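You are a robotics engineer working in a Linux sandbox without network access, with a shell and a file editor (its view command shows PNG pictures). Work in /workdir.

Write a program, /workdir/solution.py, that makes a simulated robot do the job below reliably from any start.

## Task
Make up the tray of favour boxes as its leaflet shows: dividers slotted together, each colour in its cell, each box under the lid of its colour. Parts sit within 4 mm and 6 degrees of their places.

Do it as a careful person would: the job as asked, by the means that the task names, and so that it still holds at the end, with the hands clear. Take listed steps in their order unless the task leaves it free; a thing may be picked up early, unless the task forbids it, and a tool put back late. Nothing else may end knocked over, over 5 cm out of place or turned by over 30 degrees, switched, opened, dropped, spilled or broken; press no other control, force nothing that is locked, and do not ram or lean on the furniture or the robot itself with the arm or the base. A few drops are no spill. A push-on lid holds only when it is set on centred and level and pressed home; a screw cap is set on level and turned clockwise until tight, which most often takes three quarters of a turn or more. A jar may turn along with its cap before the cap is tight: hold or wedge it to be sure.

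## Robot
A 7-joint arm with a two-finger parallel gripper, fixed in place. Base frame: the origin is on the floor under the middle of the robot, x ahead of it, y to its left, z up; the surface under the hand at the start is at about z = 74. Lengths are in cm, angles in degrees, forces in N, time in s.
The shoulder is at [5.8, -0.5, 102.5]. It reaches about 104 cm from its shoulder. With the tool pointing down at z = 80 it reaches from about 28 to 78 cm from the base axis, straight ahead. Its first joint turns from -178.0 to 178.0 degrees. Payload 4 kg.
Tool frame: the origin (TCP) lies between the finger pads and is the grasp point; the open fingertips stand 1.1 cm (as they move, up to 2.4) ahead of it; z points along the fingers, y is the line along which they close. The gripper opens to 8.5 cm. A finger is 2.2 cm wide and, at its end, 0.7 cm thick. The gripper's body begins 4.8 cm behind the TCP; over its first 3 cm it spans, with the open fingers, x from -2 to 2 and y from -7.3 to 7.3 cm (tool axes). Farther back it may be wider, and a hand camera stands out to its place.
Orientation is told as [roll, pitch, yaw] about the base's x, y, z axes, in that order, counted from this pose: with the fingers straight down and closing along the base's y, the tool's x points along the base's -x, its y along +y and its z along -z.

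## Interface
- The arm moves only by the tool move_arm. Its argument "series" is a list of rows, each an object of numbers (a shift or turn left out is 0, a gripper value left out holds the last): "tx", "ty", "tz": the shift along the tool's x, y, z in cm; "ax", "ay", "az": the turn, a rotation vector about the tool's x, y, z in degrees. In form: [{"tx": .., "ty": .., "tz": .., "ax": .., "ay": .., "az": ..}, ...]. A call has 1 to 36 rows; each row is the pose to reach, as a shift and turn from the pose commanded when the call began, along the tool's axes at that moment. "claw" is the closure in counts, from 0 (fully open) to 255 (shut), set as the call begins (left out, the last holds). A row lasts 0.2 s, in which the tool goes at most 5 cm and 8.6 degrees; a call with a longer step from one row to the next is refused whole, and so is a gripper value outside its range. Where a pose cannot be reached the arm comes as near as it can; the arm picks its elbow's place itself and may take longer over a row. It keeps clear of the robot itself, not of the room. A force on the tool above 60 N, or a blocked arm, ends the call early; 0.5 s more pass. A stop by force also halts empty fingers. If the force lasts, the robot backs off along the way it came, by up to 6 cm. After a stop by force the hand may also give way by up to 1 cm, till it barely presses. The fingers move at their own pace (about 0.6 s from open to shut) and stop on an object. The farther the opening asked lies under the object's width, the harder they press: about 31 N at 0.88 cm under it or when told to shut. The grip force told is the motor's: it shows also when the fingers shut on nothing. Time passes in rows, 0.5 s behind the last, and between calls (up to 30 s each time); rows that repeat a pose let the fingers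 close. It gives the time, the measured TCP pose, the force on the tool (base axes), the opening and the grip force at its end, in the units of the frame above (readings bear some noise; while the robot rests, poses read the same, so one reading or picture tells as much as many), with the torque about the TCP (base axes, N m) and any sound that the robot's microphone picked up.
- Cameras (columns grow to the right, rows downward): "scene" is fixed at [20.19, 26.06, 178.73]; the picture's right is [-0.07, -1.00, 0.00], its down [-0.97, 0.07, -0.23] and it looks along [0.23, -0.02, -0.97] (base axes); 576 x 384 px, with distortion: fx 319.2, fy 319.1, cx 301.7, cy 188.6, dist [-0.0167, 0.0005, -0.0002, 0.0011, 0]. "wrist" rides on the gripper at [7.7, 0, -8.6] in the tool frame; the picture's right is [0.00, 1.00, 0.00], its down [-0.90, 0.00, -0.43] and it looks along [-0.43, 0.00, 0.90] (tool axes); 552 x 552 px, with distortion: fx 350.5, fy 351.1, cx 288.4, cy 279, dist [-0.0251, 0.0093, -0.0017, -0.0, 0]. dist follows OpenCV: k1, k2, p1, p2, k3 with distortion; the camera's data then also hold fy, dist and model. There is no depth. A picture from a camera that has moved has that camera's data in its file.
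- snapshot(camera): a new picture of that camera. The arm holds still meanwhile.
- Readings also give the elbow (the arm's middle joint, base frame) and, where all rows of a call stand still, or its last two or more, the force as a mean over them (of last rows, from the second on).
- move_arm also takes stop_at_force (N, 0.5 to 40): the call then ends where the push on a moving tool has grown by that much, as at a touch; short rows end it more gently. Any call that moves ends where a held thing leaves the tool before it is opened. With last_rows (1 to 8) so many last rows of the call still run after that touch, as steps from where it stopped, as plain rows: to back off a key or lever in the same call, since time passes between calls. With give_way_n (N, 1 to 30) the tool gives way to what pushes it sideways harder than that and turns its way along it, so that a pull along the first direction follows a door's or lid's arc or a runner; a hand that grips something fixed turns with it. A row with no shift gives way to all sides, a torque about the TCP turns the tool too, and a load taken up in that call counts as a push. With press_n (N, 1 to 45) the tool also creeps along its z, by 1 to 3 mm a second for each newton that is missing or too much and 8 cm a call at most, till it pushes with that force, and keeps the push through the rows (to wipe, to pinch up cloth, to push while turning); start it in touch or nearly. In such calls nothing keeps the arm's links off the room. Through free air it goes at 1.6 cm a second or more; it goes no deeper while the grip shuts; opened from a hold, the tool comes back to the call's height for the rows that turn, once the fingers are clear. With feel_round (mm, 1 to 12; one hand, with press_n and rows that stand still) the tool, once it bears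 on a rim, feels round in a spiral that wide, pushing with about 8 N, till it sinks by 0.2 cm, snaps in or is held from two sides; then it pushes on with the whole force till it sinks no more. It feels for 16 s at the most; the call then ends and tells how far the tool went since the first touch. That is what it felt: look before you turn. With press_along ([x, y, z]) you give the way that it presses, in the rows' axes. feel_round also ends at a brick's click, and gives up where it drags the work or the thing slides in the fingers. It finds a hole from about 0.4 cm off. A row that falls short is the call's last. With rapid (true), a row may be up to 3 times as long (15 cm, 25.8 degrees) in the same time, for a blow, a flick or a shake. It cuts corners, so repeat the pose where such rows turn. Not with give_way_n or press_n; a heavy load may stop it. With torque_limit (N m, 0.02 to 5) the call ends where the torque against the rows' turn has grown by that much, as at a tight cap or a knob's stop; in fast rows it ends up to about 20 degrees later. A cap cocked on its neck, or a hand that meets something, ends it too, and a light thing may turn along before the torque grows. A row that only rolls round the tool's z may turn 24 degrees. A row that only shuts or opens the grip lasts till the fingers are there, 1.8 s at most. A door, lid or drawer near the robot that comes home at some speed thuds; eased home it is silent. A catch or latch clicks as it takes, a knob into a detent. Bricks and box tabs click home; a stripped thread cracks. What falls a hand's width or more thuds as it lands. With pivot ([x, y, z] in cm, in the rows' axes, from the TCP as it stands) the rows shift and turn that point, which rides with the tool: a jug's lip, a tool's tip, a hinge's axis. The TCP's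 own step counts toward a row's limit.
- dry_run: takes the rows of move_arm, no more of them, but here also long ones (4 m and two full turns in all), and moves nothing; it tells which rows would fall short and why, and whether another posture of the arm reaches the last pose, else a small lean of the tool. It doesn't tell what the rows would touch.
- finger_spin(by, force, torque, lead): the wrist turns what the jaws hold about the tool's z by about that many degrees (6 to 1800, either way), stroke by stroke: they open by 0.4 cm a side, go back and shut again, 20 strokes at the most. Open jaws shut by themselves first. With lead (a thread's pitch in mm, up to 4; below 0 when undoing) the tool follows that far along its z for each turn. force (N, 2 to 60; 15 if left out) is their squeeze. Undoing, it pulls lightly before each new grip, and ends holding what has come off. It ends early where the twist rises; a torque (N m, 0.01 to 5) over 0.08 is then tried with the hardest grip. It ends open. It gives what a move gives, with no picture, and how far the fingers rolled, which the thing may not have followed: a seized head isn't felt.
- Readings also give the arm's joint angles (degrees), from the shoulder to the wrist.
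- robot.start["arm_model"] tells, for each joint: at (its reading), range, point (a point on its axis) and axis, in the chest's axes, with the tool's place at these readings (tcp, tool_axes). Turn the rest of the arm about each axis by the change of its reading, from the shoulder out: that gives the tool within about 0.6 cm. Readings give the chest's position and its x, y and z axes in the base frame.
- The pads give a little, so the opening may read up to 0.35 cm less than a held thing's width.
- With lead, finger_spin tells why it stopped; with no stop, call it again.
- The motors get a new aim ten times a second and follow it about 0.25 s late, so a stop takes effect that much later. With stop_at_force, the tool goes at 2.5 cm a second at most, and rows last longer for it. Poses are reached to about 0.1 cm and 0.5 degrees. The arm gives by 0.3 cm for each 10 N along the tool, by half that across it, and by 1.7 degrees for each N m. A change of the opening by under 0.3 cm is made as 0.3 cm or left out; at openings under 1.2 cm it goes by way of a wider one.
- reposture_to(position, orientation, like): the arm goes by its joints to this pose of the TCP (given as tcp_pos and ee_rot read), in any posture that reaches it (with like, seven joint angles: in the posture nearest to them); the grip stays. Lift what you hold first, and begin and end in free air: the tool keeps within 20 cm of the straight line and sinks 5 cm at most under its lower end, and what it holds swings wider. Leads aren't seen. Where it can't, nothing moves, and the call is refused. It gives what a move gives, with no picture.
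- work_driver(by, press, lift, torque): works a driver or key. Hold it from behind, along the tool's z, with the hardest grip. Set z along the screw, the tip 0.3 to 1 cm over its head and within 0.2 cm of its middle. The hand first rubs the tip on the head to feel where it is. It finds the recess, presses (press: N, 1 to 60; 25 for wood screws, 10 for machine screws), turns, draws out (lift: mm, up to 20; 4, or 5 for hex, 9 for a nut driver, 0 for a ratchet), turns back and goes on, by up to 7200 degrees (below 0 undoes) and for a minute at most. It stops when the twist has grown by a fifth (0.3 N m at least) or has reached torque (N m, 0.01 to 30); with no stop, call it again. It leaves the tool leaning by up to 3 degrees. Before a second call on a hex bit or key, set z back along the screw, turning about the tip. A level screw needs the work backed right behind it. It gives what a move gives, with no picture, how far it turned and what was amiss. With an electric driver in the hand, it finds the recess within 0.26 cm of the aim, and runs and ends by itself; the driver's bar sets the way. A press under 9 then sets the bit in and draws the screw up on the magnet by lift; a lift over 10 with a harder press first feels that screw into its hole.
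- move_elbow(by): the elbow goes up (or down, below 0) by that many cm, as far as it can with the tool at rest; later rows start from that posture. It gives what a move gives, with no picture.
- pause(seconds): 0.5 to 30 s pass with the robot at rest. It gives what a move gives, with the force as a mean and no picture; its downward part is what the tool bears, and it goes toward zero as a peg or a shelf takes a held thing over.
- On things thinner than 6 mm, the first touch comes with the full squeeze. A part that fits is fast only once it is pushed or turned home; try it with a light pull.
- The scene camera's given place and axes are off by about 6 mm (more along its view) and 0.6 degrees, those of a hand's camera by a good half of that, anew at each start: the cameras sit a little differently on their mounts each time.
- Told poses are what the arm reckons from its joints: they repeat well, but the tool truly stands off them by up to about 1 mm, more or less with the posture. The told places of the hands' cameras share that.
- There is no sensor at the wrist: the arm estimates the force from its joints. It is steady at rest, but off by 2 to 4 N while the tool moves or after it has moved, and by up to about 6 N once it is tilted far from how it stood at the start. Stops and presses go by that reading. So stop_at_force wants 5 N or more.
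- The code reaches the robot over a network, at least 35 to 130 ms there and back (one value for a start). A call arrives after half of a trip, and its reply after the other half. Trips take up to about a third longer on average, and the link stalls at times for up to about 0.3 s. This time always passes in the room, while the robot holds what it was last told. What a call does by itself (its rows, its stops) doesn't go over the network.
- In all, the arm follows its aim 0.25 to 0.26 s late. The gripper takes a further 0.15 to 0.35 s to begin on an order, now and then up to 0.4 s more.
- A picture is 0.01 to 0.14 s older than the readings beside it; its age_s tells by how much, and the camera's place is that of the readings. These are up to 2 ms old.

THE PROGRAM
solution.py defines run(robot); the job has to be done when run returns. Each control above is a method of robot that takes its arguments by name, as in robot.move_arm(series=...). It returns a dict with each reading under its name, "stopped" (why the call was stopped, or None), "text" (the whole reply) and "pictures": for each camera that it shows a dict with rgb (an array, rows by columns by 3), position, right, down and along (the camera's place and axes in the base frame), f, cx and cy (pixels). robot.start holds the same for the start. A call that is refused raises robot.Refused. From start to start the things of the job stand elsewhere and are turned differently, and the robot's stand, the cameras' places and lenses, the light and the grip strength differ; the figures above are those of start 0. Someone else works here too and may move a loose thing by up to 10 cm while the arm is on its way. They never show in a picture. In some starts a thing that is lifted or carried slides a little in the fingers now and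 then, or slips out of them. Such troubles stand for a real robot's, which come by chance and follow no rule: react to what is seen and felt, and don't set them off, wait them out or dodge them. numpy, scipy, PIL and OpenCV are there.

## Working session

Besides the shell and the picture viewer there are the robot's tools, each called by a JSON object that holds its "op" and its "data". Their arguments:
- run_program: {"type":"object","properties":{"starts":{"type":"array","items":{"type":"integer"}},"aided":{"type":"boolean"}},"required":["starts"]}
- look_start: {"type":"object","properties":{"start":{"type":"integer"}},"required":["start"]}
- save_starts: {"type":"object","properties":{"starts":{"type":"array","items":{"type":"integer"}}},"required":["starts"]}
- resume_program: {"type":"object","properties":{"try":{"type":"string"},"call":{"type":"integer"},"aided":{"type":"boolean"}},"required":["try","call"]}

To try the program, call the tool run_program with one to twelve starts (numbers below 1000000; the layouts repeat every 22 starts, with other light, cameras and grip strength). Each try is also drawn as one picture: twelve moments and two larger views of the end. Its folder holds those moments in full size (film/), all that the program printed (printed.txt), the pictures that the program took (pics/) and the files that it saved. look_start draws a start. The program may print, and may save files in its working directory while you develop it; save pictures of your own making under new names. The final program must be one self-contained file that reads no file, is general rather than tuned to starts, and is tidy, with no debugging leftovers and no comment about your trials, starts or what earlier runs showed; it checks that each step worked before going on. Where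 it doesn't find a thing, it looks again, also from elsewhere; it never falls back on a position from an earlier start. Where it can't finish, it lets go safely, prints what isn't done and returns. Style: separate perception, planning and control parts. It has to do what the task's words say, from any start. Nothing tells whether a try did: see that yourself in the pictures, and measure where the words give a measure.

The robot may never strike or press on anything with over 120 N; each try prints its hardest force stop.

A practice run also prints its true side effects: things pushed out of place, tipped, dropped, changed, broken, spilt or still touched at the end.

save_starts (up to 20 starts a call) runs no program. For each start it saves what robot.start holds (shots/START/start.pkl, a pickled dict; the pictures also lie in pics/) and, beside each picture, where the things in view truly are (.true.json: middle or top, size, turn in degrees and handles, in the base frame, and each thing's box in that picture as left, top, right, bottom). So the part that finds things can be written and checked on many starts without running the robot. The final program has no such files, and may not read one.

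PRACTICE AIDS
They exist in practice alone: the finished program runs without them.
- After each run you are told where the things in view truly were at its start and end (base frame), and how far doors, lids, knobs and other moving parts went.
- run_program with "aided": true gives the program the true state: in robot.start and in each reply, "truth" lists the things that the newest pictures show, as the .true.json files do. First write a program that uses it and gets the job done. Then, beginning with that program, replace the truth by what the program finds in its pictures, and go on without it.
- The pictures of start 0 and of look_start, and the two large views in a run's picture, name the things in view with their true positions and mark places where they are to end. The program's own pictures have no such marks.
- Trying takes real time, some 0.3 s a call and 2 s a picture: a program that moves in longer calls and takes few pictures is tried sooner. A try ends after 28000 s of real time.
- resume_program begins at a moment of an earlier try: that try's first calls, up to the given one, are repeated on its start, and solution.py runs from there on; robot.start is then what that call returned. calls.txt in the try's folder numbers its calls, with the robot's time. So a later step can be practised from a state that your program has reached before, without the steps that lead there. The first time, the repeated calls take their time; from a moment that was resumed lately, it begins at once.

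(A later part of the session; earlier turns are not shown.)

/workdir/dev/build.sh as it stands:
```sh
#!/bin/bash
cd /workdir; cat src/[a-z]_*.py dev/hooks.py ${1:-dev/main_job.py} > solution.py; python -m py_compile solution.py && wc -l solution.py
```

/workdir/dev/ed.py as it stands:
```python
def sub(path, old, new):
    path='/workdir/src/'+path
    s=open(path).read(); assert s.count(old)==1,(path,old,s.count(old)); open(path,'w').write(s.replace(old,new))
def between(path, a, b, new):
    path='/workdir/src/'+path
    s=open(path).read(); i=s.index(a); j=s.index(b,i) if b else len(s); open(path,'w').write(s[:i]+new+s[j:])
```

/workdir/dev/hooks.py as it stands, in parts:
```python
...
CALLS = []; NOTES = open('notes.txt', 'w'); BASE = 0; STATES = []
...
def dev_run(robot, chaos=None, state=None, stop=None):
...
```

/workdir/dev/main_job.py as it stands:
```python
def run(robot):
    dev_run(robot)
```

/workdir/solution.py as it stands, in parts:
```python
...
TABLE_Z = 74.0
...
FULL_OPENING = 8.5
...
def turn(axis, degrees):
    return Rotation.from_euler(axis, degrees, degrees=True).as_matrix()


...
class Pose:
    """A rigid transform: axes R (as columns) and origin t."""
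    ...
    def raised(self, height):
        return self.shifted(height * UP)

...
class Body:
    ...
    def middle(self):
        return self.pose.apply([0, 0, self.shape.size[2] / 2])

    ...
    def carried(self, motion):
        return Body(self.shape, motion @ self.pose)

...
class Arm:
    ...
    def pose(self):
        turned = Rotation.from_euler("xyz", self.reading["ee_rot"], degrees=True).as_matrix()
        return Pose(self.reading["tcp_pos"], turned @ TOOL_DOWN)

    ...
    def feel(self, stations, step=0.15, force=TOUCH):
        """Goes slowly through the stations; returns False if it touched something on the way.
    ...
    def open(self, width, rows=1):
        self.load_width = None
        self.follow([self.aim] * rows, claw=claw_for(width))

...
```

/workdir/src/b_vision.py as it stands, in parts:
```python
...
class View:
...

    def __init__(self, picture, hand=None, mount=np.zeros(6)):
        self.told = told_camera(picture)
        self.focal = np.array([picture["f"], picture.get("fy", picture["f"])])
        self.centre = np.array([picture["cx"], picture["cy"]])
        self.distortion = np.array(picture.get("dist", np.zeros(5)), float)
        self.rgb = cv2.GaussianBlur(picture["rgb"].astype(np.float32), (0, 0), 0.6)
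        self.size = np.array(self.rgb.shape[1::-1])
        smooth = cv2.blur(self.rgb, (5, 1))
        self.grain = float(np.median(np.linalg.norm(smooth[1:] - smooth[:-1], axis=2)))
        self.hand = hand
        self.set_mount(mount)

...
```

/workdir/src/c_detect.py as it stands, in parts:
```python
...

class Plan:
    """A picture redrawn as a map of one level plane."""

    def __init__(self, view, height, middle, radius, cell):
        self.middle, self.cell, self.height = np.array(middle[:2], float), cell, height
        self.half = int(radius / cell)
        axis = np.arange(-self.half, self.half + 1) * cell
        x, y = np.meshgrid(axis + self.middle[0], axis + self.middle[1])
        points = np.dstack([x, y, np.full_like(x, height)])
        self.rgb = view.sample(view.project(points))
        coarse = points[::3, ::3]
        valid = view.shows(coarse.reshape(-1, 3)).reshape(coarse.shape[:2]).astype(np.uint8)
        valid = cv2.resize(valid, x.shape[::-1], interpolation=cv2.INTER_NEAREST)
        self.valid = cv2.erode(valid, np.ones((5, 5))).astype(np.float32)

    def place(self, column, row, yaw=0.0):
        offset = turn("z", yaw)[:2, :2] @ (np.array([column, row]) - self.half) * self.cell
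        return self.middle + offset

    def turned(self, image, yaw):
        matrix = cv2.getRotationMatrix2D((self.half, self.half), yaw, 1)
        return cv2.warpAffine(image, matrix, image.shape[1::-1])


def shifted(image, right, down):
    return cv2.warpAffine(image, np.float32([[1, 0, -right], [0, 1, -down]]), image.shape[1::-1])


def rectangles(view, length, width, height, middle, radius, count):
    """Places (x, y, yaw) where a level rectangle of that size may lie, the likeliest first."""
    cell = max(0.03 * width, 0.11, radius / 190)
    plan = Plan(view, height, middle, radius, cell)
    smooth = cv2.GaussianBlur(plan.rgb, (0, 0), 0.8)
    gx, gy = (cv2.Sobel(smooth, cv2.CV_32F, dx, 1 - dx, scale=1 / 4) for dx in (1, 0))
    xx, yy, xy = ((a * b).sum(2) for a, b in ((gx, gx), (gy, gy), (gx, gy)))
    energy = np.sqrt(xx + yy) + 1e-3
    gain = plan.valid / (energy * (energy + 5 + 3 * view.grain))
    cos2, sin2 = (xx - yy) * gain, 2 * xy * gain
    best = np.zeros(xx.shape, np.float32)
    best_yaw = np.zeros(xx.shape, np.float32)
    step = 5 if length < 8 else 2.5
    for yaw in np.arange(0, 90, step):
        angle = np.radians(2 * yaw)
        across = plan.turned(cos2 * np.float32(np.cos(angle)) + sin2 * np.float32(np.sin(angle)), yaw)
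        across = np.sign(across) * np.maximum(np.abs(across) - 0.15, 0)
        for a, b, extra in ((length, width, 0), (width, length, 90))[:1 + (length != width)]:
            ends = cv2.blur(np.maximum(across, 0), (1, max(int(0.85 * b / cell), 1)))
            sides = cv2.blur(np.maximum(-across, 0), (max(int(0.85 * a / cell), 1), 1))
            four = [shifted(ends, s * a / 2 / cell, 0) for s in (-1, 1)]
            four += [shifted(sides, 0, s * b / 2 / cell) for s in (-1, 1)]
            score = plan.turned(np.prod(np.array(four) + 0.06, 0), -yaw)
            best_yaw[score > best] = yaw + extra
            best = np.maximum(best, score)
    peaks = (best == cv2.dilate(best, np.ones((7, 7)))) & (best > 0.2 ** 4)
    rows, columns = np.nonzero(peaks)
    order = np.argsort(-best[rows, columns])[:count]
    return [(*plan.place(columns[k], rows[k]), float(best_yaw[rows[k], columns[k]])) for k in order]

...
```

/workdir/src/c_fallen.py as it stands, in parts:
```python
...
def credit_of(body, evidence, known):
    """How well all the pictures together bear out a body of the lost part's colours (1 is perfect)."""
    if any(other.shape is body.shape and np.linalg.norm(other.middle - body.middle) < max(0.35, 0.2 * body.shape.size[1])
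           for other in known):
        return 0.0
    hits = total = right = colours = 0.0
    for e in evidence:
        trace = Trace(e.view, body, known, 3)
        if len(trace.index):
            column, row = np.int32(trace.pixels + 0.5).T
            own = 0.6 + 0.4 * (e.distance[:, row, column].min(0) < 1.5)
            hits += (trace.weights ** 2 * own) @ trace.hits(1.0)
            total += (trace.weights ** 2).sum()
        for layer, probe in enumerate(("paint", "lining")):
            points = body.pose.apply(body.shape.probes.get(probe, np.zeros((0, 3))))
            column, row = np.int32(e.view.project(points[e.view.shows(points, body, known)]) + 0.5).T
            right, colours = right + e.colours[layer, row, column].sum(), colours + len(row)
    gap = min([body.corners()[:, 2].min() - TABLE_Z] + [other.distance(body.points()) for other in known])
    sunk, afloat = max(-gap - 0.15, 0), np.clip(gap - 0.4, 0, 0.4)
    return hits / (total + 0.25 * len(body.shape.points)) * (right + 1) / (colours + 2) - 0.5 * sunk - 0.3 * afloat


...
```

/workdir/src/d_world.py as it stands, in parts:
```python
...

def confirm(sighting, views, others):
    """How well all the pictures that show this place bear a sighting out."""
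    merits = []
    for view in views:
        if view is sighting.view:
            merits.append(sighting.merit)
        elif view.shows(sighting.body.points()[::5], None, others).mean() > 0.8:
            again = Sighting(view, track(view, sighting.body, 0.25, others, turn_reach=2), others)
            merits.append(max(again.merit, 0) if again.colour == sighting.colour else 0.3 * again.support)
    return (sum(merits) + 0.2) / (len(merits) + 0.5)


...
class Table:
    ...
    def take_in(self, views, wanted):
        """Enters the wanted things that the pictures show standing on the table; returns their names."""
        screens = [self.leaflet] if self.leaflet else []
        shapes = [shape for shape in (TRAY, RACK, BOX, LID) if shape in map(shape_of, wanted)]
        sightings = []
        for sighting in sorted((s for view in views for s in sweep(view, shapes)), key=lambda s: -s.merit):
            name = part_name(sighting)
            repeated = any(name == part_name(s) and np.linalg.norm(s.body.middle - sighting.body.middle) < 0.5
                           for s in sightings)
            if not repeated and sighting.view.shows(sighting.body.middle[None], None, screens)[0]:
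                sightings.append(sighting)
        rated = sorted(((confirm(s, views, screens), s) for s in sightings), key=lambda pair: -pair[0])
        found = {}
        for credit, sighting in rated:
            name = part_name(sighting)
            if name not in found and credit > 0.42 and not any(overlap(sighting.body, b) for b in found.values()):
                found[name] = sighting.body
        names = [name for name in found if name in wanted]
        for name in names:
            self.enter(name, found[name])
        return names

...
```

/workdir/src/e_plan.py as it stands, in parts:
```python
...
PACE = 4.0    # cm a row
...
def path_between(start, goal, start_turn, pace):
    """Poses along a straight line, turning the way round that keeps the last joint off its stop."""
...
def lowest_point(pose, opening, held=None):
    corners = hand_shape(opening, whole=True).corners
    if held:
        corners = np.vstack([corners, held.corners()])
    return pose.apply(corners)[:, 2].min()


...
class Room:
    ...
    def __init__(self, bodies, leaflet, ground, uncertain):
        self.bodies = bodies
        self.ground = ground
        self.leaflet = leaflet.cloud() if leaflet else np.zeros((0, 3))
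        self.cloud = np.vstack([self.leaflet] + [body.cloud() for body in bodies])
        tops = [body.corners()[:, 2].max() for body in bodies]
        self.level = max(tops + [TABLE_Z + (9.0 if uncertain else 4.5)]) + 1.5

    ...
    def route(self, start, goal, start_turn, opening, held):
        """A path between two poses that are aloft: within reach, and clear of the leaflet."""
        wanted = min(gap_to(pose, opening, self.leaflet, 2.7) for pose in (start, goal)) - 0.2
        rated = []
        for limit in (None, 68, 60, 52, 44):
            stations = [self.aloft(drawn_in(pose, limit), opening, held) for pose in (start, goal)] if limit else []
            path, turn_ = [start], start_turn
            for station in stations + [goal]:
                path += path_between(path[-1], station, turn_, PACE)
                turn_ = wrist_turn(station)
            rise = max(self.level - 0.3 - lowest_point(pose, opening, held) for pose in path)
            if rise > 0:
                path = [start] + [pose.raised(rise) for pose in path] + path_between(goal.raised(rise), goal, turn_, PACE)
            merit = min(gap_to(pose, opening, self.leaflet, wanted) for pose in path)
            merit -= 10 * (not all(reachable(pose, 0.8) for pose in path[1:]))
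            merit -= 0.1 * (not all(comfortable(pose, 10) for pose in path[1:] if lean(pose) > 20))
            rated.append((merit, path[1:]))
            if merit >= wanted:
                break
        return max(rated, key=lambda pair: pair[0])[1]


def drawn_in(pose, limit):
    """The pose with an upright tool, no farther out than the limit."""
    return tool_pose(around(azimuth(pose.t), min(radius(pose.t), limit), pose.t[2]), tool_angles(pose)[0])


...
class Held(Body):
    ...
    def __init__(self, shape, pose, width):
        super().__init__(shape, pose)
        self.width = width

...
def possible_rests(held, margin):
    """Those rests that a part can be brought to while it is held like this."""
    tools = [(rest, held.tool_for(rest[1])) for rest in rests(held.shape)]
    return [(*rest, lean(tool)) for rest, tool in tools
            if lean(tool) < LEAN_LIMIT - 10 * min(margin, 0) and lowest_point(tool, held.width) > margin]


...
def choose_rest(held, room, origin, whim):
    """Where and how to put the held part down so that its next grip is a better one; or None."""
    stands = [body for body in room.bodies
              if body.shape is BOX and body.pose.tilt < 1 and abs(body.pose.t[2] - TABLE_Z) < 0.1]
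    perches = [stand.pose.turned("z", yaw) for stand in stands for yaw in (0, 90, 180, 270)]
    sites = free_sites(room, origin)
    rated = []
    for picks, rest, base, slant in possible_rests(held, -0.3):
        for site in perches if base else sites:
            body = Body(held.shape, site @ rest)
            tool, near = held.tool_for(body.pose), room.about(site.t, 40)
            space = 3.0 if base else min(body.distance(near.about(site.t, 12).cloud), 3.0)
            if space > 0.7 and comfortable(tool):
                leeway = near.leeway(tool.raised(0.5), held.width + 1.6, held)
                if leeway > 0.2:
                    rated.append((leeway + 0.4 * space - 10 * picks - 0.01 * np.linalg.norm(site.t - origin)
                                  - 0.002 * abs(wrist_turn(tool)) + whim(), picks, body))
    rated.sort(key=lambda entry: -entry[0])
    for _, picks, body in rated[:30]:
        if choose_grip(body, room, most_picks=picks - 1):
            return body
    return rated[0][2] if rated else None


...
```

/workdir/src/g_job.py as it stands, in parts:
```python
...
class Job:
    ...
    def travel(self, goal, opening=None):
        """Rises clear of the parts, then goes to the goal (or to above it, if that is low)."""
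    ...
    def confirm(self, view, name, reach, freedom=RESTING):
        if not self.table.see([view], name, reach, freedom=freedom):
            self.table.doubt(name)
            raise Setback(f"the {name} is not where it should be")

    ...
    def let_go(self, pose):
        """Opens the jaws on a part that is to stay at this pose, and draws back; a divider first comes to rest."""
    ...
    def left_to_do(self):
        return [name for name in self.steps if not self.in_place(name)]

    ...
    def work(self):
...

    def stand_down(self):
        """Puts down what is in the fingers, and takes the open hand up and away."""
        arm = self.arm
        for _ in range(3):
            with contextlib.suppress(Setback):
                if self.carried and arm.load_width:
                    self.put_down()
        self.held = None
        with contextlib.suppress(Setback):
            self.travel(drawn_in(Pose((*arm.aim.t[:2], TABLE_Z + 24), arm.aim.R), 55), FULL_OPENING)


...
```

```bash
cd /workdir && cat > dev/final.sh <<'E'
#!/bin/bash
cd /workdir; cat src/[a-z]_*.py | grep -vE '^\s*(for sighting in sightings: )?note\(' > solution.py; python -m py_compile solution.py && wc -l solution.py
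E
chmod +x dev/final.sh; dev/final.sh; grep -n "note" solution.py; python -m pyflakes solution.py 2>&1 | head; python -m pycodestyle --max-line-length=120 solution.py 2>&1 | head -3; awk 'length>120{print FILENAME": "FNR": "length}' solution.py; python - <<'E'
import ast,collections,re
src=open('/workdir/solution.py').read(); t=ast.parse(src)
words=collections.Counter(re.findall(r'[A-Za-z_]\w*',src))
defs=set()
for n in ast.walk(t):
    if isinstance(n,(ast.FunctionDef,ast.ClassDef)): defs.add(n.name)
    if isinstance(n,ast.Name) and isinstance(n.ctx,ast.Store): defs.add(n.id)
    if isinstance(n,ast.Attribute) and isinstance(n.ctx,ast.Store): defs.add(n.attr)
    if isinstance(n,ast.arg): defs.add(n.arg)
print('once',[d for d in defs if words[d]<2])
for f in ast.walk(t):
    if isinstance(f,ast.FunctionDef):
        st={n.id for n in ast.walk(f) if isinstance(n,ast.Name) and isinstance(n.ctx,ast.Store)}|{a.arg for a in f.args.args}
        ld={n.id for n in ast.walk(f) if isinstance(n,ast.Name) and isinstance(n.ctx,ast.Load)}
        if st-ld-{'_','self'}: print(f.name,st-ld-{'_','self'})
top=[n.name for n in t.body if isinstance(n,(ast.FunctionDef,ast.ClassDef))]
print('dups',[k for k,v in collections.Counter(top).items() if v>1])
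E
```

```text
2235 solution.py
python3.13: No module named pyflakes
python3.13: No module named pycodestyle
solution.py: 921: 121
solution.py: 1394: 122
once ['__matmul__']
choose_rest {'slant'}
dups []
```

```bash
cd /workdir && grep -n "\.height\b\|plan\.place\|Plan(\|shifted(ends\|shifted(sides\|confirm(s" src/*.py && sed -n '921p;1394p' solution.py && python - <<'E'
import sys,re; sys.path.insert(0,'dev')
from ed import *
sub('e_plan.py','for picks, rest, base, slant in possible_rests(held, -0.3)','for picks, rest, base, _ in possible_rests(held, -0.3)')
sub('b_vision.py','def __init__(self, picture, hand=None, mount=np.zeros(6)):','def __init__(self, picture, hand, mount):')
sub('c_detect.py','class Plan:','class LevelMap:')
sub('c_detect.py','''        self.middle, self.cell, self.height = np.array(middle[:2], float), cell, height
''','''        self.middle, self.cell = np.array(middle[:2], float), cell
''')
sub('c_detect.py','''    def place(self, column, row, yaw=0.0):
        offset = turn("z", yaw)[:2, :2] @ (np.array([column, row]) - self.half) * self.cell
        return self.middle + offset
''','''    def place(self, column, row):
        return self.middle + (np.array([column, row]) - self.half) * self.cell
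''')
s=open('src/c_detect.py').read()
s=s.replace('plan = Plan(','level = LevelMap(')
s=re.sub(r'\bplan\.(rgb|valid|turned|place|cell)',r'level.\1',s)
s=s.replace('def shifted(image','def shifted_image(image').replace('[shifted(ends','[shifted_image(ends').replace('[shifted(sides','[shifted_image(sides')
open('src/c_detect.py','w').write(s)
sub('d_world.py','def confirm(sighting, views, others):','def corroboration(sighting, views, others):')
sub('d_world.py','((confirm(s, views, screens), s)','((corroboration(s, views, screens), s)')
sub('c_fallen.py','''    if any(other.shape is body.shape and np.linalg.norm(other.middle - body.middle) < max(0.35, 0.2 * body.shape.size[1])
           for other in known):
''','''    same_place = max(0.35, 0.2 * body.shape.size[1])
    if any(other.shape is body.shape and np.linalg.norm(other.middle - body.middle) < same_place for other in known):
''')
sub('e_plan.py','''                path = [start] + [pose.raised(rise) for pose in path] + path_between(goal.raised(rise), goal, turn_, PACE)
''','''                descent = path_between(goal.raised(rise), goal, turn_, PACE)
                path = [start] + [pose.raised(rise) for pose in path] + descent
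''')
between('g_job.py','    def stand_down(self):',None,'''    def lower_here(self):
        """Lowers the held part onto whatever lies beneath it, and lets go."""
        arm = self.arm
        arm.feel([arm.aim.raised(TABLE_Z - lowest_point(arm.aim, arm.opening, self.held))], 0.4)
        self.let_go(self.held.carried(arm.pose).pose)

    def stand_down(self):
        """Puts down what is in the fingers, and takes the open hand up and away."""
        arm = self.arm
        for way in (self.put_down, self.put_down, self.lower_here):
            with contextlib.suppress(Setback):
                if arm.load_width:
                    way()
        self.held = None
        with contextlib.suppress(Setback):
            self.travel(drawn_in(Pose((*arm.aim.t[:2], TABLE_Z + 24), arm.aim.R), 55), FULL_OPENING)


def run(robot):
    job = Job(robot)
    try:
        job.work()
        print("The tray is made up.")
    except Exception as trouble:
        undone = ", ".join(job.left_to_do()) if job.steps else "all parts"
        print(f"Stopped: {trouble}. Not in place: {undone}.")
    job.stand_down()
''')
E
grep -n "level = \|level\b" src/c_detect.py | head -30; grep -n "View(" dev/lib.py dev/cases.py | head; dev/final.sh; awk 'length>120{print FILENAME": "FNR": "length}' solution.py
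```

```text
src/c_detect.py:12:        self.middle, self.cell, self.height = np.array(middle[:2], float), cell, height
src/c_detect.py:39:    plan = Plan(view, height, middle, radius, cell)
src/c_detect.py:56:            four = [shifted(ends, s * a / 2 / cell, 0) for s in (-1, 1)]
src/c_detect.py:57:            four += [shifted(sides, 0, s * b / 2 / cell) for s in (-1, 1)]
src/c_detect.py:64:    return [(*plan.place(columns[k], rows[k]), float(best_yaw[rows[k], columns[k]])) for k in order]
src/c_detect.py:199:        plan = Plan(view, TABLE_Z + LEAFLET_FOOT + (panel[1] + v) * rise, middle, 36, 0.3)
src/c_detect.py:211:            foot = plan.place(column, row) - turn("z", yaw)[:2, :2] @ (panel[0], panel[1] * run)
src/d_world.py:104:def confirm(sighting, views, others):
src/d_world.py:175:        rated = sorted(((confirm(s, views, screens), s) for s in sightings), key=lambda pair: -pair[0])
src/g_job.py:137:    def confirm(self, view, name, reach, freedom=RESTING):
src/g_job.py:297:        self.confirm(self.look_from(pose.backed(HOVER), FULL_OPENING), name, 0.6)
    if any(other.shape is body.shape and np.linalg.norm(other.middle - body.middle) < max(0.35, 0.2 * body.shape.size[1])
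                path = [start] + [pose.raised(rise) for pose in path] + path_between(goal.raised(rise), goal, turn_, PACE)
9:    """A picture redrawn as a map of one level plane."""
36:    """Places (x, y, yaw) where a level rectangle of that size may lie, the likeliest first."""
38:    level = LevelMap(view, height, middle, radius, cell)
39:    smooth = cv2.GaussianBlur(level.rgb, (0, 0), 0.8)
43:    gain = level.valid / (energy * (energy + 5 + 3 * view.grain))
50:        across = level.turned(cos2 * np.float32(np.cos(angle)) + sin2 * np.float32(np.sin(angle)), yaw)
57:            score = level.turned(np.prod(np.array(four) + 0.06, 0), -yaw)
63:    return [(*level.place(columns[k], rows[k]), float(best_yaw[rows[k], columns[k]])) for k in order]
73:    level = np.log((np.maximum(rgb, 0) + 6) / (white + 6))
74:    return np.stack([level[..., 0] - level[..., 1], level[..., 2] - level[..., 1], level.mean(-1)], -1)
198:        level = LevelMap(view, TABLE_Z + LEAFLET_FOOT + (panel[1] + v) * rise, middle, 36, 0.3)
199:        tints = tint(level.rgb, white)
200:        fits[v] = np.dstack([np.exp(-0.1 * paint_misfit(tints, c, 0.5, 0.15) ** 2) * level.valid for c in COLOURS])
203:        axes = turn("z", yaw)[:2, :2] / level.cell
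210:            foot = level.place(column, row) - turn("z", yaw)[:2, :2] @ (panel[0], panel[1] * run)
dev/lib.py:5:def mkview(r,pic,mount=np.zeros(6)): return View(pic,Body(hand_shape(r['grip_width']),read_pose(r)),mount)
dev/cases.py:14:    s=c['state']; return [View(p,Body(hand_shape(8.5),told_camera(p)@Pose(*s['tic'])),s['mount']) for p,_ in c['pics']]
2241 solution.py
```

{"op": "run_program", "data": {"starts": [100,101,102,103,104,105,106,107,108,109,110], "aided": false}}

```text
start 100: the program ran to its end; ended at 728 s after 419 calls; force stops 0; side effects: none; picture: runs/023_start100/film.png
truly, at the start (base frame, cm): brown favour tray middle [41.3, 35.1, 75.2], turned -42.0 degrees; long slotted divider middle [52.6, 49.4, 76.1], turned -54.0 degrees; short slotted divider middle [46.5, 44.9, 76.1], turned -54.0 degrees; short slotted divider middle [49.5, 47.2, 76.1], turned -54.0 degrees; red favour box middle [31.4, 47.4, 76.0], turned 167.0 degrees; red favour box lid middle [36.7, 21.3, 74.8], turned 108.0 degrees; yellow favour box middle [22.5, 43.3, 76.0], turned 2.0 degrees; yellow favour box lid middle [76.7, 29.7, 74.8], turned 50.0 degrees; green favour box middle [38.8, 54.1, 76.0], turned 73.0 degrees; green favour box lid middle [56.4, 22.6, 74.8], turned -83.0 degrees; pink favour box middle [10.5, 47.9, 76.0], turned 130.0 degrees; pink favour box lid middle [69.8, 16.4, 74.8], turned 82.0 degrees; blue favour box middle [26.9, 56.7, 76.0], turned -74.0 degrees; blue favour box lid middle [62.2, 31.2, 74.8], turned -118.0 degrees; white favour box middle [23.3, 64.6, 76.0], turned 108.0 degrees; white favour box lid middle [27.5, 30.6, 74.8], turned 32.0 degrees
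truly, at the end (base frame, cm): brown favour tray middle [41.1, 35.5, 75.2], turned -42.0 degrees; short slotted divider middle [39.1, 37.3, 75.4], turned -132.0 degrees; red favour box lid middle [39.0, 41.1, 77.7], turned 138.0 degrees; yellow favour box lid middle [43.0, 37.5, 77.7], turned -42.0 degrees; green favour box lid middle [47.0, 33.8, 77.7], turned -132.0 degrees; pink favour box lid middle [35.3, 37.2, 77.7], turned 138.0 degrees; blue favour box lid middle [39.4, 33.6, 77.7], turned -131.0 degrees; white favour box lid middle [43.4, 29.7, 77.7], turned 48.0 degrees; divider rack middle [49.5, 47.2, 74.7], turned -54.0 degrees; favour tray leaflet middle [67.6, 58.6, 87.3], turned -40.0 degrees
The tray is made up.

start 101: the program ran to its end; ended at 896 s after 471 calls; force stops 0; side effects: none; picture: runs/023_start101/film.png
truly, at the start (base frame, cm): brown favour tray middle [44.5, 29.7, 75.2], turned -45.0 degrees; long slotted divider middle [60.5, 45.3, 76.1], turned -55.0 degrees; short slotted divider middle [54.3, 41.0, 76.1], turned -55.0 degrees; short slotted divider middle [57.4, 43.1, 76.1], turned -55.0 degrees; red favour box middle [30.6, 39.7, 76.0], turned 52.0 degrees; red favour box lid middle [25.2, 31.8, 74.8], turned 42.0 degrees; yellow favour box middle [42.0, 56.3, 76.0], turned -141.0 degrees; yellow favour box lid middle [78.6, 14.9, 74.8], turned 64.0 degrees; green favour box middle [64.2, 16.2, 76.0], turned 9.0 degrees; green favour box lid middle [48.4, 11.4, 74.8], turned -56.0 degrees; pink favour box middle [20.6, 41.6, 76.0], turned 167.0 degrees; pink favour box lid middle [66.9, 30.6, 74.8], turned 10.0 degrees; blue favour box middle [34.9, 48.2, 76.0], turned 46.0 degrees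; blue favour box lid middle [71.6, 7.3, 74.8], turned 15.0 degrees; white favour box middle [40.2, 18.1, 76.0], turned -120.0 degrees; white favour box lid middle [61.0, 1.0, 74.8], turned -74.0 degrees
truly, at the end (base frame, cm): brown favour tray middle [44.4, 29.9, 75.2], turned -46.0 degrees; short slotted divider middle [42.5, 31.9, 75.4], turned 44.0 degrees; red favour box lid middle [42.5, 35.7, 77.7], turned 44.0 degrees; yellow favour box lid middle [46.3, 31.9, 77.7], turned 44.0 degrees; green favour box lid middle [50.1, 28.0, 77.7], turned -46.0 degrees; pink favour box lid middle [38.7, 32.0, 77.7], turned 44.0 degrees; blue favour box lid middle [42.4, 28.2, 77.7], turned 134.0 degrees; white favour box lid middle [46.2, 24.2, 77.7], turned -46.0 degrees; divider rack middle [57.1, 43.0, 74.7], turned -55.0 degrees; favour tray leaflet middle [63.9, 62.4, 87.3], turned -43.0 degrees
The tray is made up.

start 102: the program ran to its end; ended at 536 s after 336 calls; force stops 0; side effects: none; picture: runs/023_start102/film.png
truly, at the start (base frame, cm): brown favour tray middle [48.5, 20.2, 75.2], turned -136.0 degrees; long slotted divider middle [60.3, 37.5, 76.1], turned -46.0 degrees; short slotted divider middle [54.8, 32.2, 76.1], turned -46.0 degrees; short slotted divider middle [57.6, 34.8, 76.1], turned -46.0 degrees; red favour box middle [39.9, 60.4, 76.0], turned -133.0 degrees; red favour box lid middle [69.2, 3.6, 74.8], turned 19.0 degrees; yellow favour box middle [37.1, 27.5, 76.0], turned -138.0 degrees; yellow favour box lid middle [84.4, 13.4, 74.8], turned -116.0 degrees; green favour box middle [36.1, 51.1, 76.0], turned -127.0 degrees; green favour box lid middle [55.9, 0.7, 74.8], turned -56.0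 degrees; pink favour box middle [26.5, 34.2, 76.0], turned -64.0 degrees; pink favour box lid middle [64.7, 23.6, 74.8], turned -102.0 degrees; blue favour box middle [30.3, 41.9, 76.0], turned -115.0 degrees; blue favour box lid middle [71.2, 15.5, 74.8], turned 169.0 degrees; white favour box middle [58.4, 13.5, 76.0], turned 116.0 degrees; white favour box lid middle [71.6, 28.3, 74.8], turned 53.0 degrees
truly, at the end (base frame, cm): brown favour tray middle [48.7, 20.9, 75.2], turned -136.0 degrees; short slotted divider middle [46.8, 19.0, 75.4], turned -47.0 degrees; red favour box lid middle [54.6, 22.6, 77.7], turned 43.0 degrees; yellow favour box lid middle [50.6, 18.9, 77.7], turned -47.0 degrees; green favour box lid middle [46.7, 15.2, 77.7], turned -46.0 degrees; pink favour box lid middle [50.9, 26.5, 77.7], turned -137.0 degrees; blue favour box lid middle [46.9, 22.9, 77.7], turned -137.0 degrees; white favour box lid middle [42.9, 19.1, 77.7], turned 43.0 degrees; divider rack middle [57.6, 34.8, 74.7], turned -46.0 degrees; favour tray leaflet middle [67.7, 58.5, 87.3], turned -41.0 degrees
The tray is made up.

start 103: the program ran to its end; ended at 506 s after 315 calls; force stops 0; side effects: none; picture: runs/023_start103/film.png
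truly, at the start (base frame, cm): brown favour tray middle [44.5, 22.6, 75.2], turned -45.0 degrees; long slotted divider middle [49.5, 41.5, 76.1], turned -41.0 degrees; short slotted divider middle [44.5, 35.7, 76.1], turned -41.0 degrees; short slotted divider middle [47.0, 38.6, 76.1], turned -41.0 degrees; red favour box middle [25.3, 33.9, 76.0], turned 20.0 degrees; red favour box lid middle [74.8, 13.3, 74.8], turned -16.0 degrees; yellow favour box middle [11.6, 39.7, 76.0], turned 59.0 degrees; yellow favour box lid middle [42.0, 8.1, 74.8], turned -164.0 degrees; green favour box middle [36.1, 46.1, 76.0], turned 129.0 degrees; green favour box lid middle [61.7, 16.4, 74.8], turned -97.0 degrees; pink favour box middle [29.6, 54.7, 76.0], turned 139.0 degrees; pink favour box lid middle [32.1, 17.9, 74.8], turned -103.0 degrees; blue favour box middle [16.7, 31.1, 76.0], turned 120.0 degrees; blue favour box lid middle [69.0, 6.3, 74.8], turned 43.0 degrees; white favour box middle [19.2, 46.0, 76.0], turned 27.0 degrees; white favour box lid middle [50.6, 0.1, 74.8], turned -178.0 degrees
truly, at the end (base frame, cm): brown favour tray middle [44.4, 22.6, 75.2], turned -45.0 degrees; short slotted divider middle [42.6, 24.5, 75.4], turned 45.0 degrees; red favour box lid middle [42.6, 28.4, 77.7], turned 46.0 degrees; yellow favour box lid middle [46.5, 24.4, 77.7], turned 135.0 degrees; green favour box lid middle [50.3, 20.7, 77.7], turned -135.0 degrees; pink favour box lid middle [38.8, 24.5, 77.7], turned -135.0 degrees; blue favour box middle [42.7, 20.7, 76.3], turned 136.0 degrees; blue favour box lid middle [42.7, 20.7, 77.7], turned 46.0 degrees; white favour box lid middle [46.5, 16.8, 77.7], turned -134.0 degrees; divider rack middle [46.9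, 38.5, 74.7], turned -40.0 degrees; favour tray leaflet middle [78.5, 37.6, 87.3], turned -37.0 degrees
The tray is made up.

start 104: the program ran to its end; ended at 623 s after 379 calls; force stops 0; side effects: none; picture: runs/023_start104/film.png
truly, at the start (base frame, cm): brown favour tray middle [45.0, 17.6, 75.2], turned 81.0 degrees; long slotted divider middle [72.0, 19.5, 76.1], turned -89.0 degrees; short slotted divider middle [64.4, 19.4, 76.1], turned -89.0 degrees; short slotted divider middle [68.2, 19.5, 76.1], turned -89.0 degrees; red favour box middle [54.5, 56.7, 76.0], turned 89.0 degrees; red favour box lid middle [54.7, 2.8, 74.8], turned 59.0 degrees; yellow favour box middle [61.6, 39.0, 76.0], turned -145.0 degrees; yellow favour box lid middle [56.5, -10.4, 74.8], turned 70.0 degrees; green favour box middle [66.4, 30.1, 76.0], turned -93.0 degrees; green favour box lid middle [74.9, -6.5, 74.8], turned -16.0 degrees; pink favour box middle [58.3, 16.6, 76.0], turned 169.0 degrees; pink favour box lid middle [43.4, -4.6, 74.8], turned 41.0 degrees; blue favour box middle [43.0, 52.9, 76.0], turned -141.0 degrees; blue favour box lid middle [66.0, -1.9, 74.8], turned 111.0 degrees; white favour box middle [45.4, 37.0, 76.0], turned -59.0 degrees; white favour box lid middle [53.9, -20.3, 74.8], turned -30.0 degrees
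truly, at the end (base frame, cm): brown favour tray middle [45.2, 18.3, 75.2], turned 80.0 degrees; short slotted divider middle [45.7, 21.0, 75.4], turned 169.0 degrees; short slotted divider middle [44.7, 15.7, 75.4], turned 169.0 degrees; red favour box lid middle [48.9, 23.2, 77.7], turned 79.0 degrees; yellow favour box lid middle [47.9, 17.9, 77.7], turned 170.0 degrees; green favour box lid middle [46.9, 12.5, 77.7], turned 80.0 degrees; pink favour box lid middle [43.5, 24.2, 77.7], turned 79.0 degrees; blue favour box lid middle [42.6, 18.9, 77.7], turned 80.0 degrees; white favour box lid middle [41.6, 13.5, 77.7], turned -10.0 degrees; divider rack middle [68.2, 19.5, 74.7], turned -89.0 degrees; favour tray leaflet middle [85.7, 22.0, 87.3], turned -90.0 degrees
The tray is made up.

start 105: the program ran to its end; ended at 516 s after 314 calls; force stops 0; side effects: none; picture: runs/023_start105/film.png
truly, at the start (base frame, cm): brown favour tray middle [42.6, 26.5, 75.2], turned -48.0 degrees; long slotted divider middle [55.1, 41.0, 76.1], turned -73.0 degrees; short slotted divider middle [47.8, 38.8, 76.1], turned -73.0 degrees; short slotted divider middle [51.5, 39.9, 76.1], turned -73.0 degrees; red favour box middle [31.5, 20.5, 76.0], turned -70.0 degrees; red favour box lid middle [39.5, 11.0, 74.8], turned 102.0 degrees; yellow favour box middle [12.6, 41.3, 76.0], turned -142.0 degrees; yellow favour box lid middle [61.9, 27.8, 74.8], turned -137.0 degrees; green favour box middle [22.6, 29.3, 76.0], turned -131.0 degrees; green favour box lid middle [59.1, -5.2, 74.8], turned 71.0 degrees; pink favour box middle [30.7, 37.0, 76.0], turned -87.0 degrees; pink favour box lid middle [51.5, 5.3, 74.8], turned 119.0 degrees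; blue favour box middle [35.7, 44.3, 76.0], turned -88.0 degrees; blue favour box lid middle [57.4, 14.7, 74.8], turned -118.0 degrees; white favour box middle [34.0, 59.5, 76.0], turned -43.0 degrees; white favour box lid middle [70.2, 9.8, 74.8], turned -30.0 degrees
truly, at the end (base frame, cm): brown favour tray middle [42.3, 27.0, 75.2], turned -48.0 degrees; short slotted divider middle [40.5, 29.1, 75.4], turned -139.0 degrees; red favour box lid middle [40.7, 32.9, 77.7], turned 131.0 degrees; yellow favour box lid middle [44.4, 28.8, 77.7], turned 132.0 degrees; green favour box lid middle [48.1, 24.6, 77.7], turned 42.0 degrees; pink favour box lid middle [36.7, 29.3, 77.7], turned 131.0 degrees; blue favour box lid middle [40.3, 25.3, 77.7], turned -49.0 degrees; white favour box lid middle [44.0, 21.1, 77.7], turned 42.0 degrees; divider rack middle [51.5, 39.9, 74.7], turned -73.0 degrees; favour tray leaflet middle [66.4, 55.3, 87.3], turned -43.0 degrees
The tray is made up.

start 106: the program ran to its end; ended at 557 s after 357 calls; force stops 0; side effects: none; picture: runs/023_start106/film.png
truly, at the start (base frame, cm): brown favour tray middle [49.1, 24.5, 75.2], turned -34.0 degrees; long slotted divider middle [57.6, 45.7, 76.1], turned -61.0 degrees; short slotted divider middle [51.0, 42.0, 76.1], turned -61.0 degrees; short slotted divider middle [54.3, 43.8, 76.1], turned -61.0 degrees; red favour box middle [36.1, 21.0, 76.0], turned -118.0 degrees; red favour box lid middle [41.9, 14.3, 74.8], turned 114.0 degrees; yellow favour box middle [34.6, 34.7, 76.0], turned -135.0 degrees; yellow favour box lid middle [68.0, -6.5, 74.8], turned 113.0 degrees; green favour box middle [29.5, 43.0, 76.0], turned 70.0 degrees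; green favour box lid middle [71.9, 29.6, 74.8], turned 88.0 degrees; pink favour box middle [34.7, 59.1, 76.0], turned -120.0 degrees; pink favour box lid middle [67.0, 15.5, 74.8], turned -107.0 degrees; blue favour box middle [18.7, 39.4, 76.0], turned 178.0 degrees; blue favour box lid middle [60.9, -1.0, 74.8], turned 158.0 degrees; white favour box middle [42.3, 40.0, 76.0], turned -46.0 degrees; white favour box lid middle [58.9, 10.0, 74.8], turned -71.0 degrees
truly, at the end (base frame, cm): brown favour tray middle [48.8, 24.3, 75.2], turned -34.0 degrees; long slotted divider middle [48.9, 24.3, 75.4], turned 147.0 degrees; short slotted divider middle [46.6, 25.8, 75.4], turned -124.0 degrees; red favour box lid middle [45.8, 29.6, 77.7], turned 146.0 degrees; yellow favour box lid middle [50.4, 26.6, 77.7], turned 56.0 degrees; green favour box lid middle [55.0, 23.5, 77.7], turned 56.0 degrees; pink favour box lid middle [42.9, 25.0, 77.7], turned -34.0 degrees; blue favour box lid middle [47.4, 22.1, 77.7], turned -124.0 degrees; white favour box lid middle [52.0, 19.0, 77.7], turned -34.0 degrees; divider rack middle [54.3, 43.8, 74.7], turned -61.0 degrees; favour tray leaflet middle [67.6, 59.1, 87.3], turned -48.0 degrees
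The tray is made up.

start 107: the program ran to its end; ended at 494 s after 196 calls; force stops 0; side effects: none; picture: runs/023_start107/film.png
truly, at the start (base frame, cm): brown favour tray middle [48.8, 23.7, 75.2], turned -38.0 degrees; long slotted divider middle [61.4, 39.5, 76.1], turned -45.0 degrees; short slotted divider middle [56.0, 34.1, 76.1], turned -45.0 degrees; short slotted divider middle [58.7, 36.8, 76.1], turned -45.0 degrees; red favour box middle [40.2, 42.6, 76.0], turned 140.0 degrees; red favour box lid middle [78.6, 2.6, 74.8], turned -111.0 degrees; yellow favour box middle [27.4, 43.3, 76.0], turned -100.0 degrees; yellow favour box lid middle [58.4, 9.1, 74.8], turned -27.0 degrees; green favour box middle [31.4, 25.0, 76.0], turned -75.0 degrees; green favour box lid middle [68.2, 0.6, 74.8], turned 95.0 degrees; pink favour box middle [39.0, 33.3, 76.0], turned 133.0 degrees; pink favour box lid middle [71.6, 30.6, 74.8], turned 21.0 degrees; blue favour box middle [23.7, 32.0, 76.0], turned 59.0 degrees; blue favour box lid middle [67.3, 17.7, 74.8], turned 55.0 degrees; white favour box middle [36.7, 17.8, 76.0], turned 42.0 degrees; white favour box lid middle [48.0, 6.8, 74.8], turned 75.0 degrees
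truly, at the end (base frame, cm): brown favour tray middle [48.8, 23.7, 75.2], turned -38.0 degrees; long slotted divider middle [61.4, 39.5, 76.1], turned -45.0 degrees; short slotted divider middle [56.0, 34.1, 76.1], turned -45.0 degrees; short slotted divider middle [58.7, 36.8, 76.1], turned -45.0 degrees; red favour box middle [40.2, 42.6, 76.0], turned 140.0 degrees; yellow favour box middle [27.4, 43.3, 76.0], turned -100.0 degrees; yellow favour box lid middle [58.4, 9.1, 74.8], turned -27.0 degrees; green favour box middle [31.4, 25.0, 76.0], turned -75.0 degrees; pink favour box middle [39.0, 33.3, 76.0], turned 133.0 degrees; pink favour box lid middle [71.6, 30.6, 74.8], turned 21.0 degrees; blue favour box middle [23.7, 32.0, 76.0], turned 59.0 degrees; blue favour box lid middle [67.3, 17.7, 74.8], turned 55.0 degrees; white favour box middle [36.7, 17.8, 76.0], turned 42.0 degrees; white favour box lid middle [48.0, 6.8, 74.8], turned 75.0 degrees; divider rack middle [58.7, 36.8, 74.7], turned -45.0 degrees; favour tray leaflet middle [69.3, 60.0, 87.3], turned -47.0 degrees
Stopped: the first short divider was not found. Not in place: long divider, first short divider, second short divider, red box, yellow box, green box, pink box, white box, blue box, red lid, yellow lid, green lid, pink lid, blue lid, white lid.

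start 108: the program ran to its end; ended at 558 s after 346 calls; force stops 0; side effects: none; picture: runs/023_start108/film.png
truly, at the start (base frame, cm): brown favour tray middle [38.7, 28.2, 75.2], turned -52.0 degrees; long slotted divider middle [54.3, 41.6, 76.1], turned -33.0 degrees; short slotted divider middle [50.2, 35.2, 76.1], turned -33.0 degrees; short slotted divider middle [52.2, 38.4, 76.1], turned -33.0 degrees; red favour box middle [19.1, 46.9, 76.0], turned -122.0 degrees; red favour box lid middle [30.1, 18.9, 74.8], turned -10.0 degrees; yellow favour box middle [36.4, 13.7, 76.0], turned -39.0 degrees; yellow favour box lid middle [56.9, 22.1, 74.8], turned 27.0 degrees; green favour box middle [35.3, 50.5, 76.0], turned 41.0 degrees; green favour box lid middle [67.8, 1.1, 74.8], turned -121.0 degrees; pink favour box middle [25.8, 34.9, 76.0], turned -156.0 degrees; pink favour box lid middle [49.0, 11.1, 74.8], turned -92.0 degrees; blue favour box middle [32.8, 61.1, 76.0], turned 33.0 degrees; blue favour box lid middle [41.6, 5.0, 74.8], turned 61.0 degrees; white favour box middle [24.9, 57.7, 76.0], turned -62.0 degrees; white favour box lid middle [54.4, 1.1, 74.8], turned 158.0 degrees
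truly, at the end (base frame, cm): brown favour tray middle [38.7, 28.4, 75.2], turned -52.0 degrees; short slotted divider middle [37.0, 30.6, 75.4], turned 38.0 degrees; red favour box lid middle [37.5, 34.4, 77.7], turned -52.0 degrees; yellow favour box lid middle [40.8, 30.1, 77.7], turned 128.0 degrees; green favour box lid middle [44.3, 25.7, 77.7], turned -142.0 degrees; pink favour box lid middle [33.4, 31.0, 77.7], turned -52.0 degrees; blue favour box lid middle [36.6, 26.8, 77.7], turned 127.0 degrees; white favour box lid middle [40.0, 22.5, 77.7], turned -142.0 degrees; divider rack middle [52.2, 38.4, 74.7], turned -33.0 degrees; favour tray leaflet middle [68.3, 52.4, 87.3], turned -40.0 degrees
The tray is made up.

start 109: the program ran to its end; ended at 554 s after 341 calls; force stops 0; side effects: none; picture: runs/023_start109/film.png
truly, at the start (base frame, cm): brown favour tray middle [37.7, 28.3, 75.2], turned 85.0 degrees; long slotted divider middle [59.6, 46.6, 76.1], turned -42.0 degrees; short slotted divider middle [54.5, 41.0, 76.1], turned -42.0 degrees; short slotted divider middle [57.0, 43.8, 76.1], turned -42.0 degrees; red favour box middle [32.0, 46.4, 76.0], turned 6.0 degrees; red favour box lid middle [54.0, 19.2, 74.8], turned -120.0 degrees; yellow favour box middle [15.0, 57.7, 76.0], turned 105.0 degrees; yellow favour box lid middle [65.1, 34.0, 74.8], turned -124.0 degrees; green favour box middle [34.7, 57.4, 76.0], turned -54.0 degrees; green favour box lid middle [69.9, 17.8, 74.8], turned 117.0 degrees; pink favour box middle [47.2, 54.9, 76.0], turned -43.0 degrees; pink favour box lid middle [60.3, 25.2, 74.8], turned -11.0 degrees; blue favour box middle [25.3, 62.0, 76.0], turned -147.0 degrees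; blue favour box lid middle [77.5, 35.5, 74.8], turned 35.0 degrees; white favour box middle [16.9, 48.5, 76.0], turned -144.0 degrees; white favour box lid middle [59.1, 12.1, 74.8], turned 8.0 degrees
truly, at the end (base frame, cm): brown favour tray middle [37.8, 28.7, 75.2], turned 85.0 degrees; short slotted divider middle [38.1, 31.4, 75.4], turned -6.0 degrees; short slotted divider middle [37.6, 26.0, 75.4], turned -5.0 degrees; red favour box lid middle [41.1, 33.8, 77.7], turned -96.0 degrees; yellow favour box lid middle [40.6, 28.4, 77.7], turned -95.0 degrees; green favour box lid middle [40.1, 23.0, 77.7], turned 174.0 degrees; pink favour box lid middle [35.7, 34.4, 77.7], turned -6.0 degrees; blue favour box lid middle [35.3, 28.9, 77.7], turned 85.0 degrees; white favour box lid middle [34.8, 23.5, 77.7], turned -5.0 degrees; divider rack middle [57.1, 43.8, 74.7], turned -42.0 degrees; favour tray leaflet middle [64.7, 60.3, 87.3], turned -46.0 degrees
The tray is made up.

start 110: the program ran to its end; ended at 620 s after 392 calls; force stops 0; side effects: none; picture: runs/023_start110/film.png
truly, at the start (base frame, cm): brown favour tray middle [43.8, 16.0, 75.2], turned -89.0 degrees; long slotted divider middle [58.7, 36.3, 76.1], turned -51.0 degrees; short slotted divider middle [52.8, 31.6, 76.1], turned -51.0 degrees; short slotted divider middle [55.7, 33.9, 76.1], turned -51.0 degrees; red favour box middle [37.0, 47.0, 76.0], turned -143.0 degrees; red favour box lid middle [64.5, 14.9, 74.8], turned 138.0 degrees; yellow favour box middle [28.5, 24.1, 76.0], turned -9.0 degrees; yellow favour box lid middle [53.2, -3.4, 74.8], turned -154.0 degrees; green favour box middle [35.4, 28.2, 76.0], turned -57.0 degrees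; green favour box lid middle [80.3, 7.0, 74.8], turned -65.0 degrees; pink favour box middle [26.7, 46.6, 76.0], turned 73.0 degrees; pink favour box lid middle [77.7, 21.9, 74.8], turned 109.0 degrees; blue favour box middle [20.0, 37.5, 76.0], turned -96.0 degrees; blue favour box lid middle [77.4, -9.1, 74.8], turned -86.0 degrees; white favour box middle [45.3, 41.9, 76.0], turned -170.0 degrees; white favour box lid middle [59.9, 2.3, 74.8], turned -36.0 degrees
truly, at the end (base frame, cm): brown favour tray middle [44.2, 15.8, 75.2], turned -89.0 degrees; short slotted divider middle [44.2, 18.5, 75.4], turned 2.0 degrees; red favour box lid middle [46.9, 21.3, 77.7], turned 91.0 degrees; yellow favour box lid middle [47.0, 15.9, 77.7], turned -89.0 degrees; green favour box lid middle [47.0, 10.5, 77.7], turned 1.0 degrees; pink favour box lid middle [41.6, 21.1, 77.7], turned 91.0 degrees; blue favour box lid middle [41.6, 15.6, 77.7], turned -88.0 degrees; white favour box lid middle [41.6, 10.2, 77.7], turned 1.0 degrees; divider rack middle [55.7, 33.9, 74.7], turned -51.0 degrees
The tray is made up.
```

```bash
cd /workdir && ls runs/023_start107/pics | head -30 | tr '\n' ' '; cat > dev/main_survey.py <<'E'
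def run(robot):
    dev_run(robot, None, None, lambda job: not job.table.lost or len(CALLS) > 70)
E
dev/build.sh dev/main_survey.py
```

```text
000_scene.json 000_scene.png 000_wrist.json 000_wrist.png 007_wrist.json 007_wrist.png 009_wrist.json 009_wrist.png 012_wrist.json 012_wrist.png 017_wrist.json 017_wrist.png 022_wrist.json 022_wrist.png 025_wrist.json 025_wrist.png 027_wrist.json 027_wrist.png 030_wrist.json 030_wrist.png 049_wrist.json 049_wrist.png 051_wrist.json 051_wrist.png 068_wrist.json 068_wrist.png 074_wrist.json 074_wrist.png 076_wrist.json 076_wrist.png 2325 solution.py
```

{"op": "run_program", "data": {"starts": [107], "aided": true}}

```text
start 107: the program ran to its end; ended at 481 s after 174 calls; force stops 0; side effects: none; picture: runs/024_start107/film.png
truly, at the start (base frame, cm): brown favour tray middle [48.8, 23.7, 75.2], turned -38.0 degrees; long slotted divider middle [61.4, 39.5, 76.1], turned -45.0 degrees; short slotted divider middle [56.0, 34.1, 76.1], turned -45.0 degrees; short slotted divider middle [58.7, 36.8, 76.1], turned -45.0 degrees; red favour box middle [40.2, 42.6, 76.0], turned 140.0 degrees; red favour box lid middle [78.6, 2.6, 74.8], turned -111.0 degrees; yellow favour box middle [27.4, 43.3, 76.0], turned -100.0 degrees; yellow favour box lid middle [58.4, 9.1, 74.8], turned -27.0 degrees; green favour box middle [31.4, 25.0, 76.0], turned -75.0 degrees; green favour box lid middle [68.2, 0.6, 74.8], turned 95.0 degrees; pink favour box middle [39.0, 33.3, 76.0], turned 133.0 degrees; pink favour box lid middle [71.6, 30.6, 74.8], turned 21.0 degrees; blue favour box middle [23.7, 32.0, 76.0], turned 59.0 degrees; blue favour box lid middle [67.3, 17.7, 74.8], turned 55.0 degrees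; white favour box middle [36.7, 17.8, 76.0], turned 42.0 degrees; white favour box lid middle [48.0, 6.8, 74.8], turned 75.0 degrees
truly, at the end (base frame, cm): brown favour tray middle [48.8, 23.7, 75.2], turned -38.0 degrees; long slotted divider middle [61.4, 39.5, 76.1], turned -45.0 degrees; short slotted divider middle [56.0, 34.1, 76.1], turned -45.0 degrees; short slotted divider middle [58.7, 36.8, 76.1], turned -45.0 degrees; red favour box middle [40.2, 42.6, 76.0], turned 140.0 degrees; yellow favour box middle [27.4, 43.3, 76.0], turned -100.0 degrees; yellow favour box lid middle [58.4, 9.1, 74.8], turned -27.0 degrees; green favour box middle [31.4, 25.0, 76.0], turned -75.0 degrees; green favour box lid middle [68.2, 0.6, 74.8], turned 95.0 degrees; pink favour box middle [39.0, 33.3, 76.0], turned 133.0 degrees; pink favour box lid middle [71.6, 30.6, 74.8], turned 21.0 degrees; blue favour box middle [23.7, 32.0, 76.0], turned 59.0 degrees; blue favour box lid middle [67.3, 17.7, 74.8], turned 55.0 degrees; white favour box middle [36.7, 17.8, 76.0], turned 42.0 degrees; white favour box lid middle [48.0, 6.8, 74.8], turned 75.0 degrees; divider rack middle [58.7, 36.8, 74.7], turned -45.0 degrees
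FAILED Unfinished('the long divider was not found') {}
```

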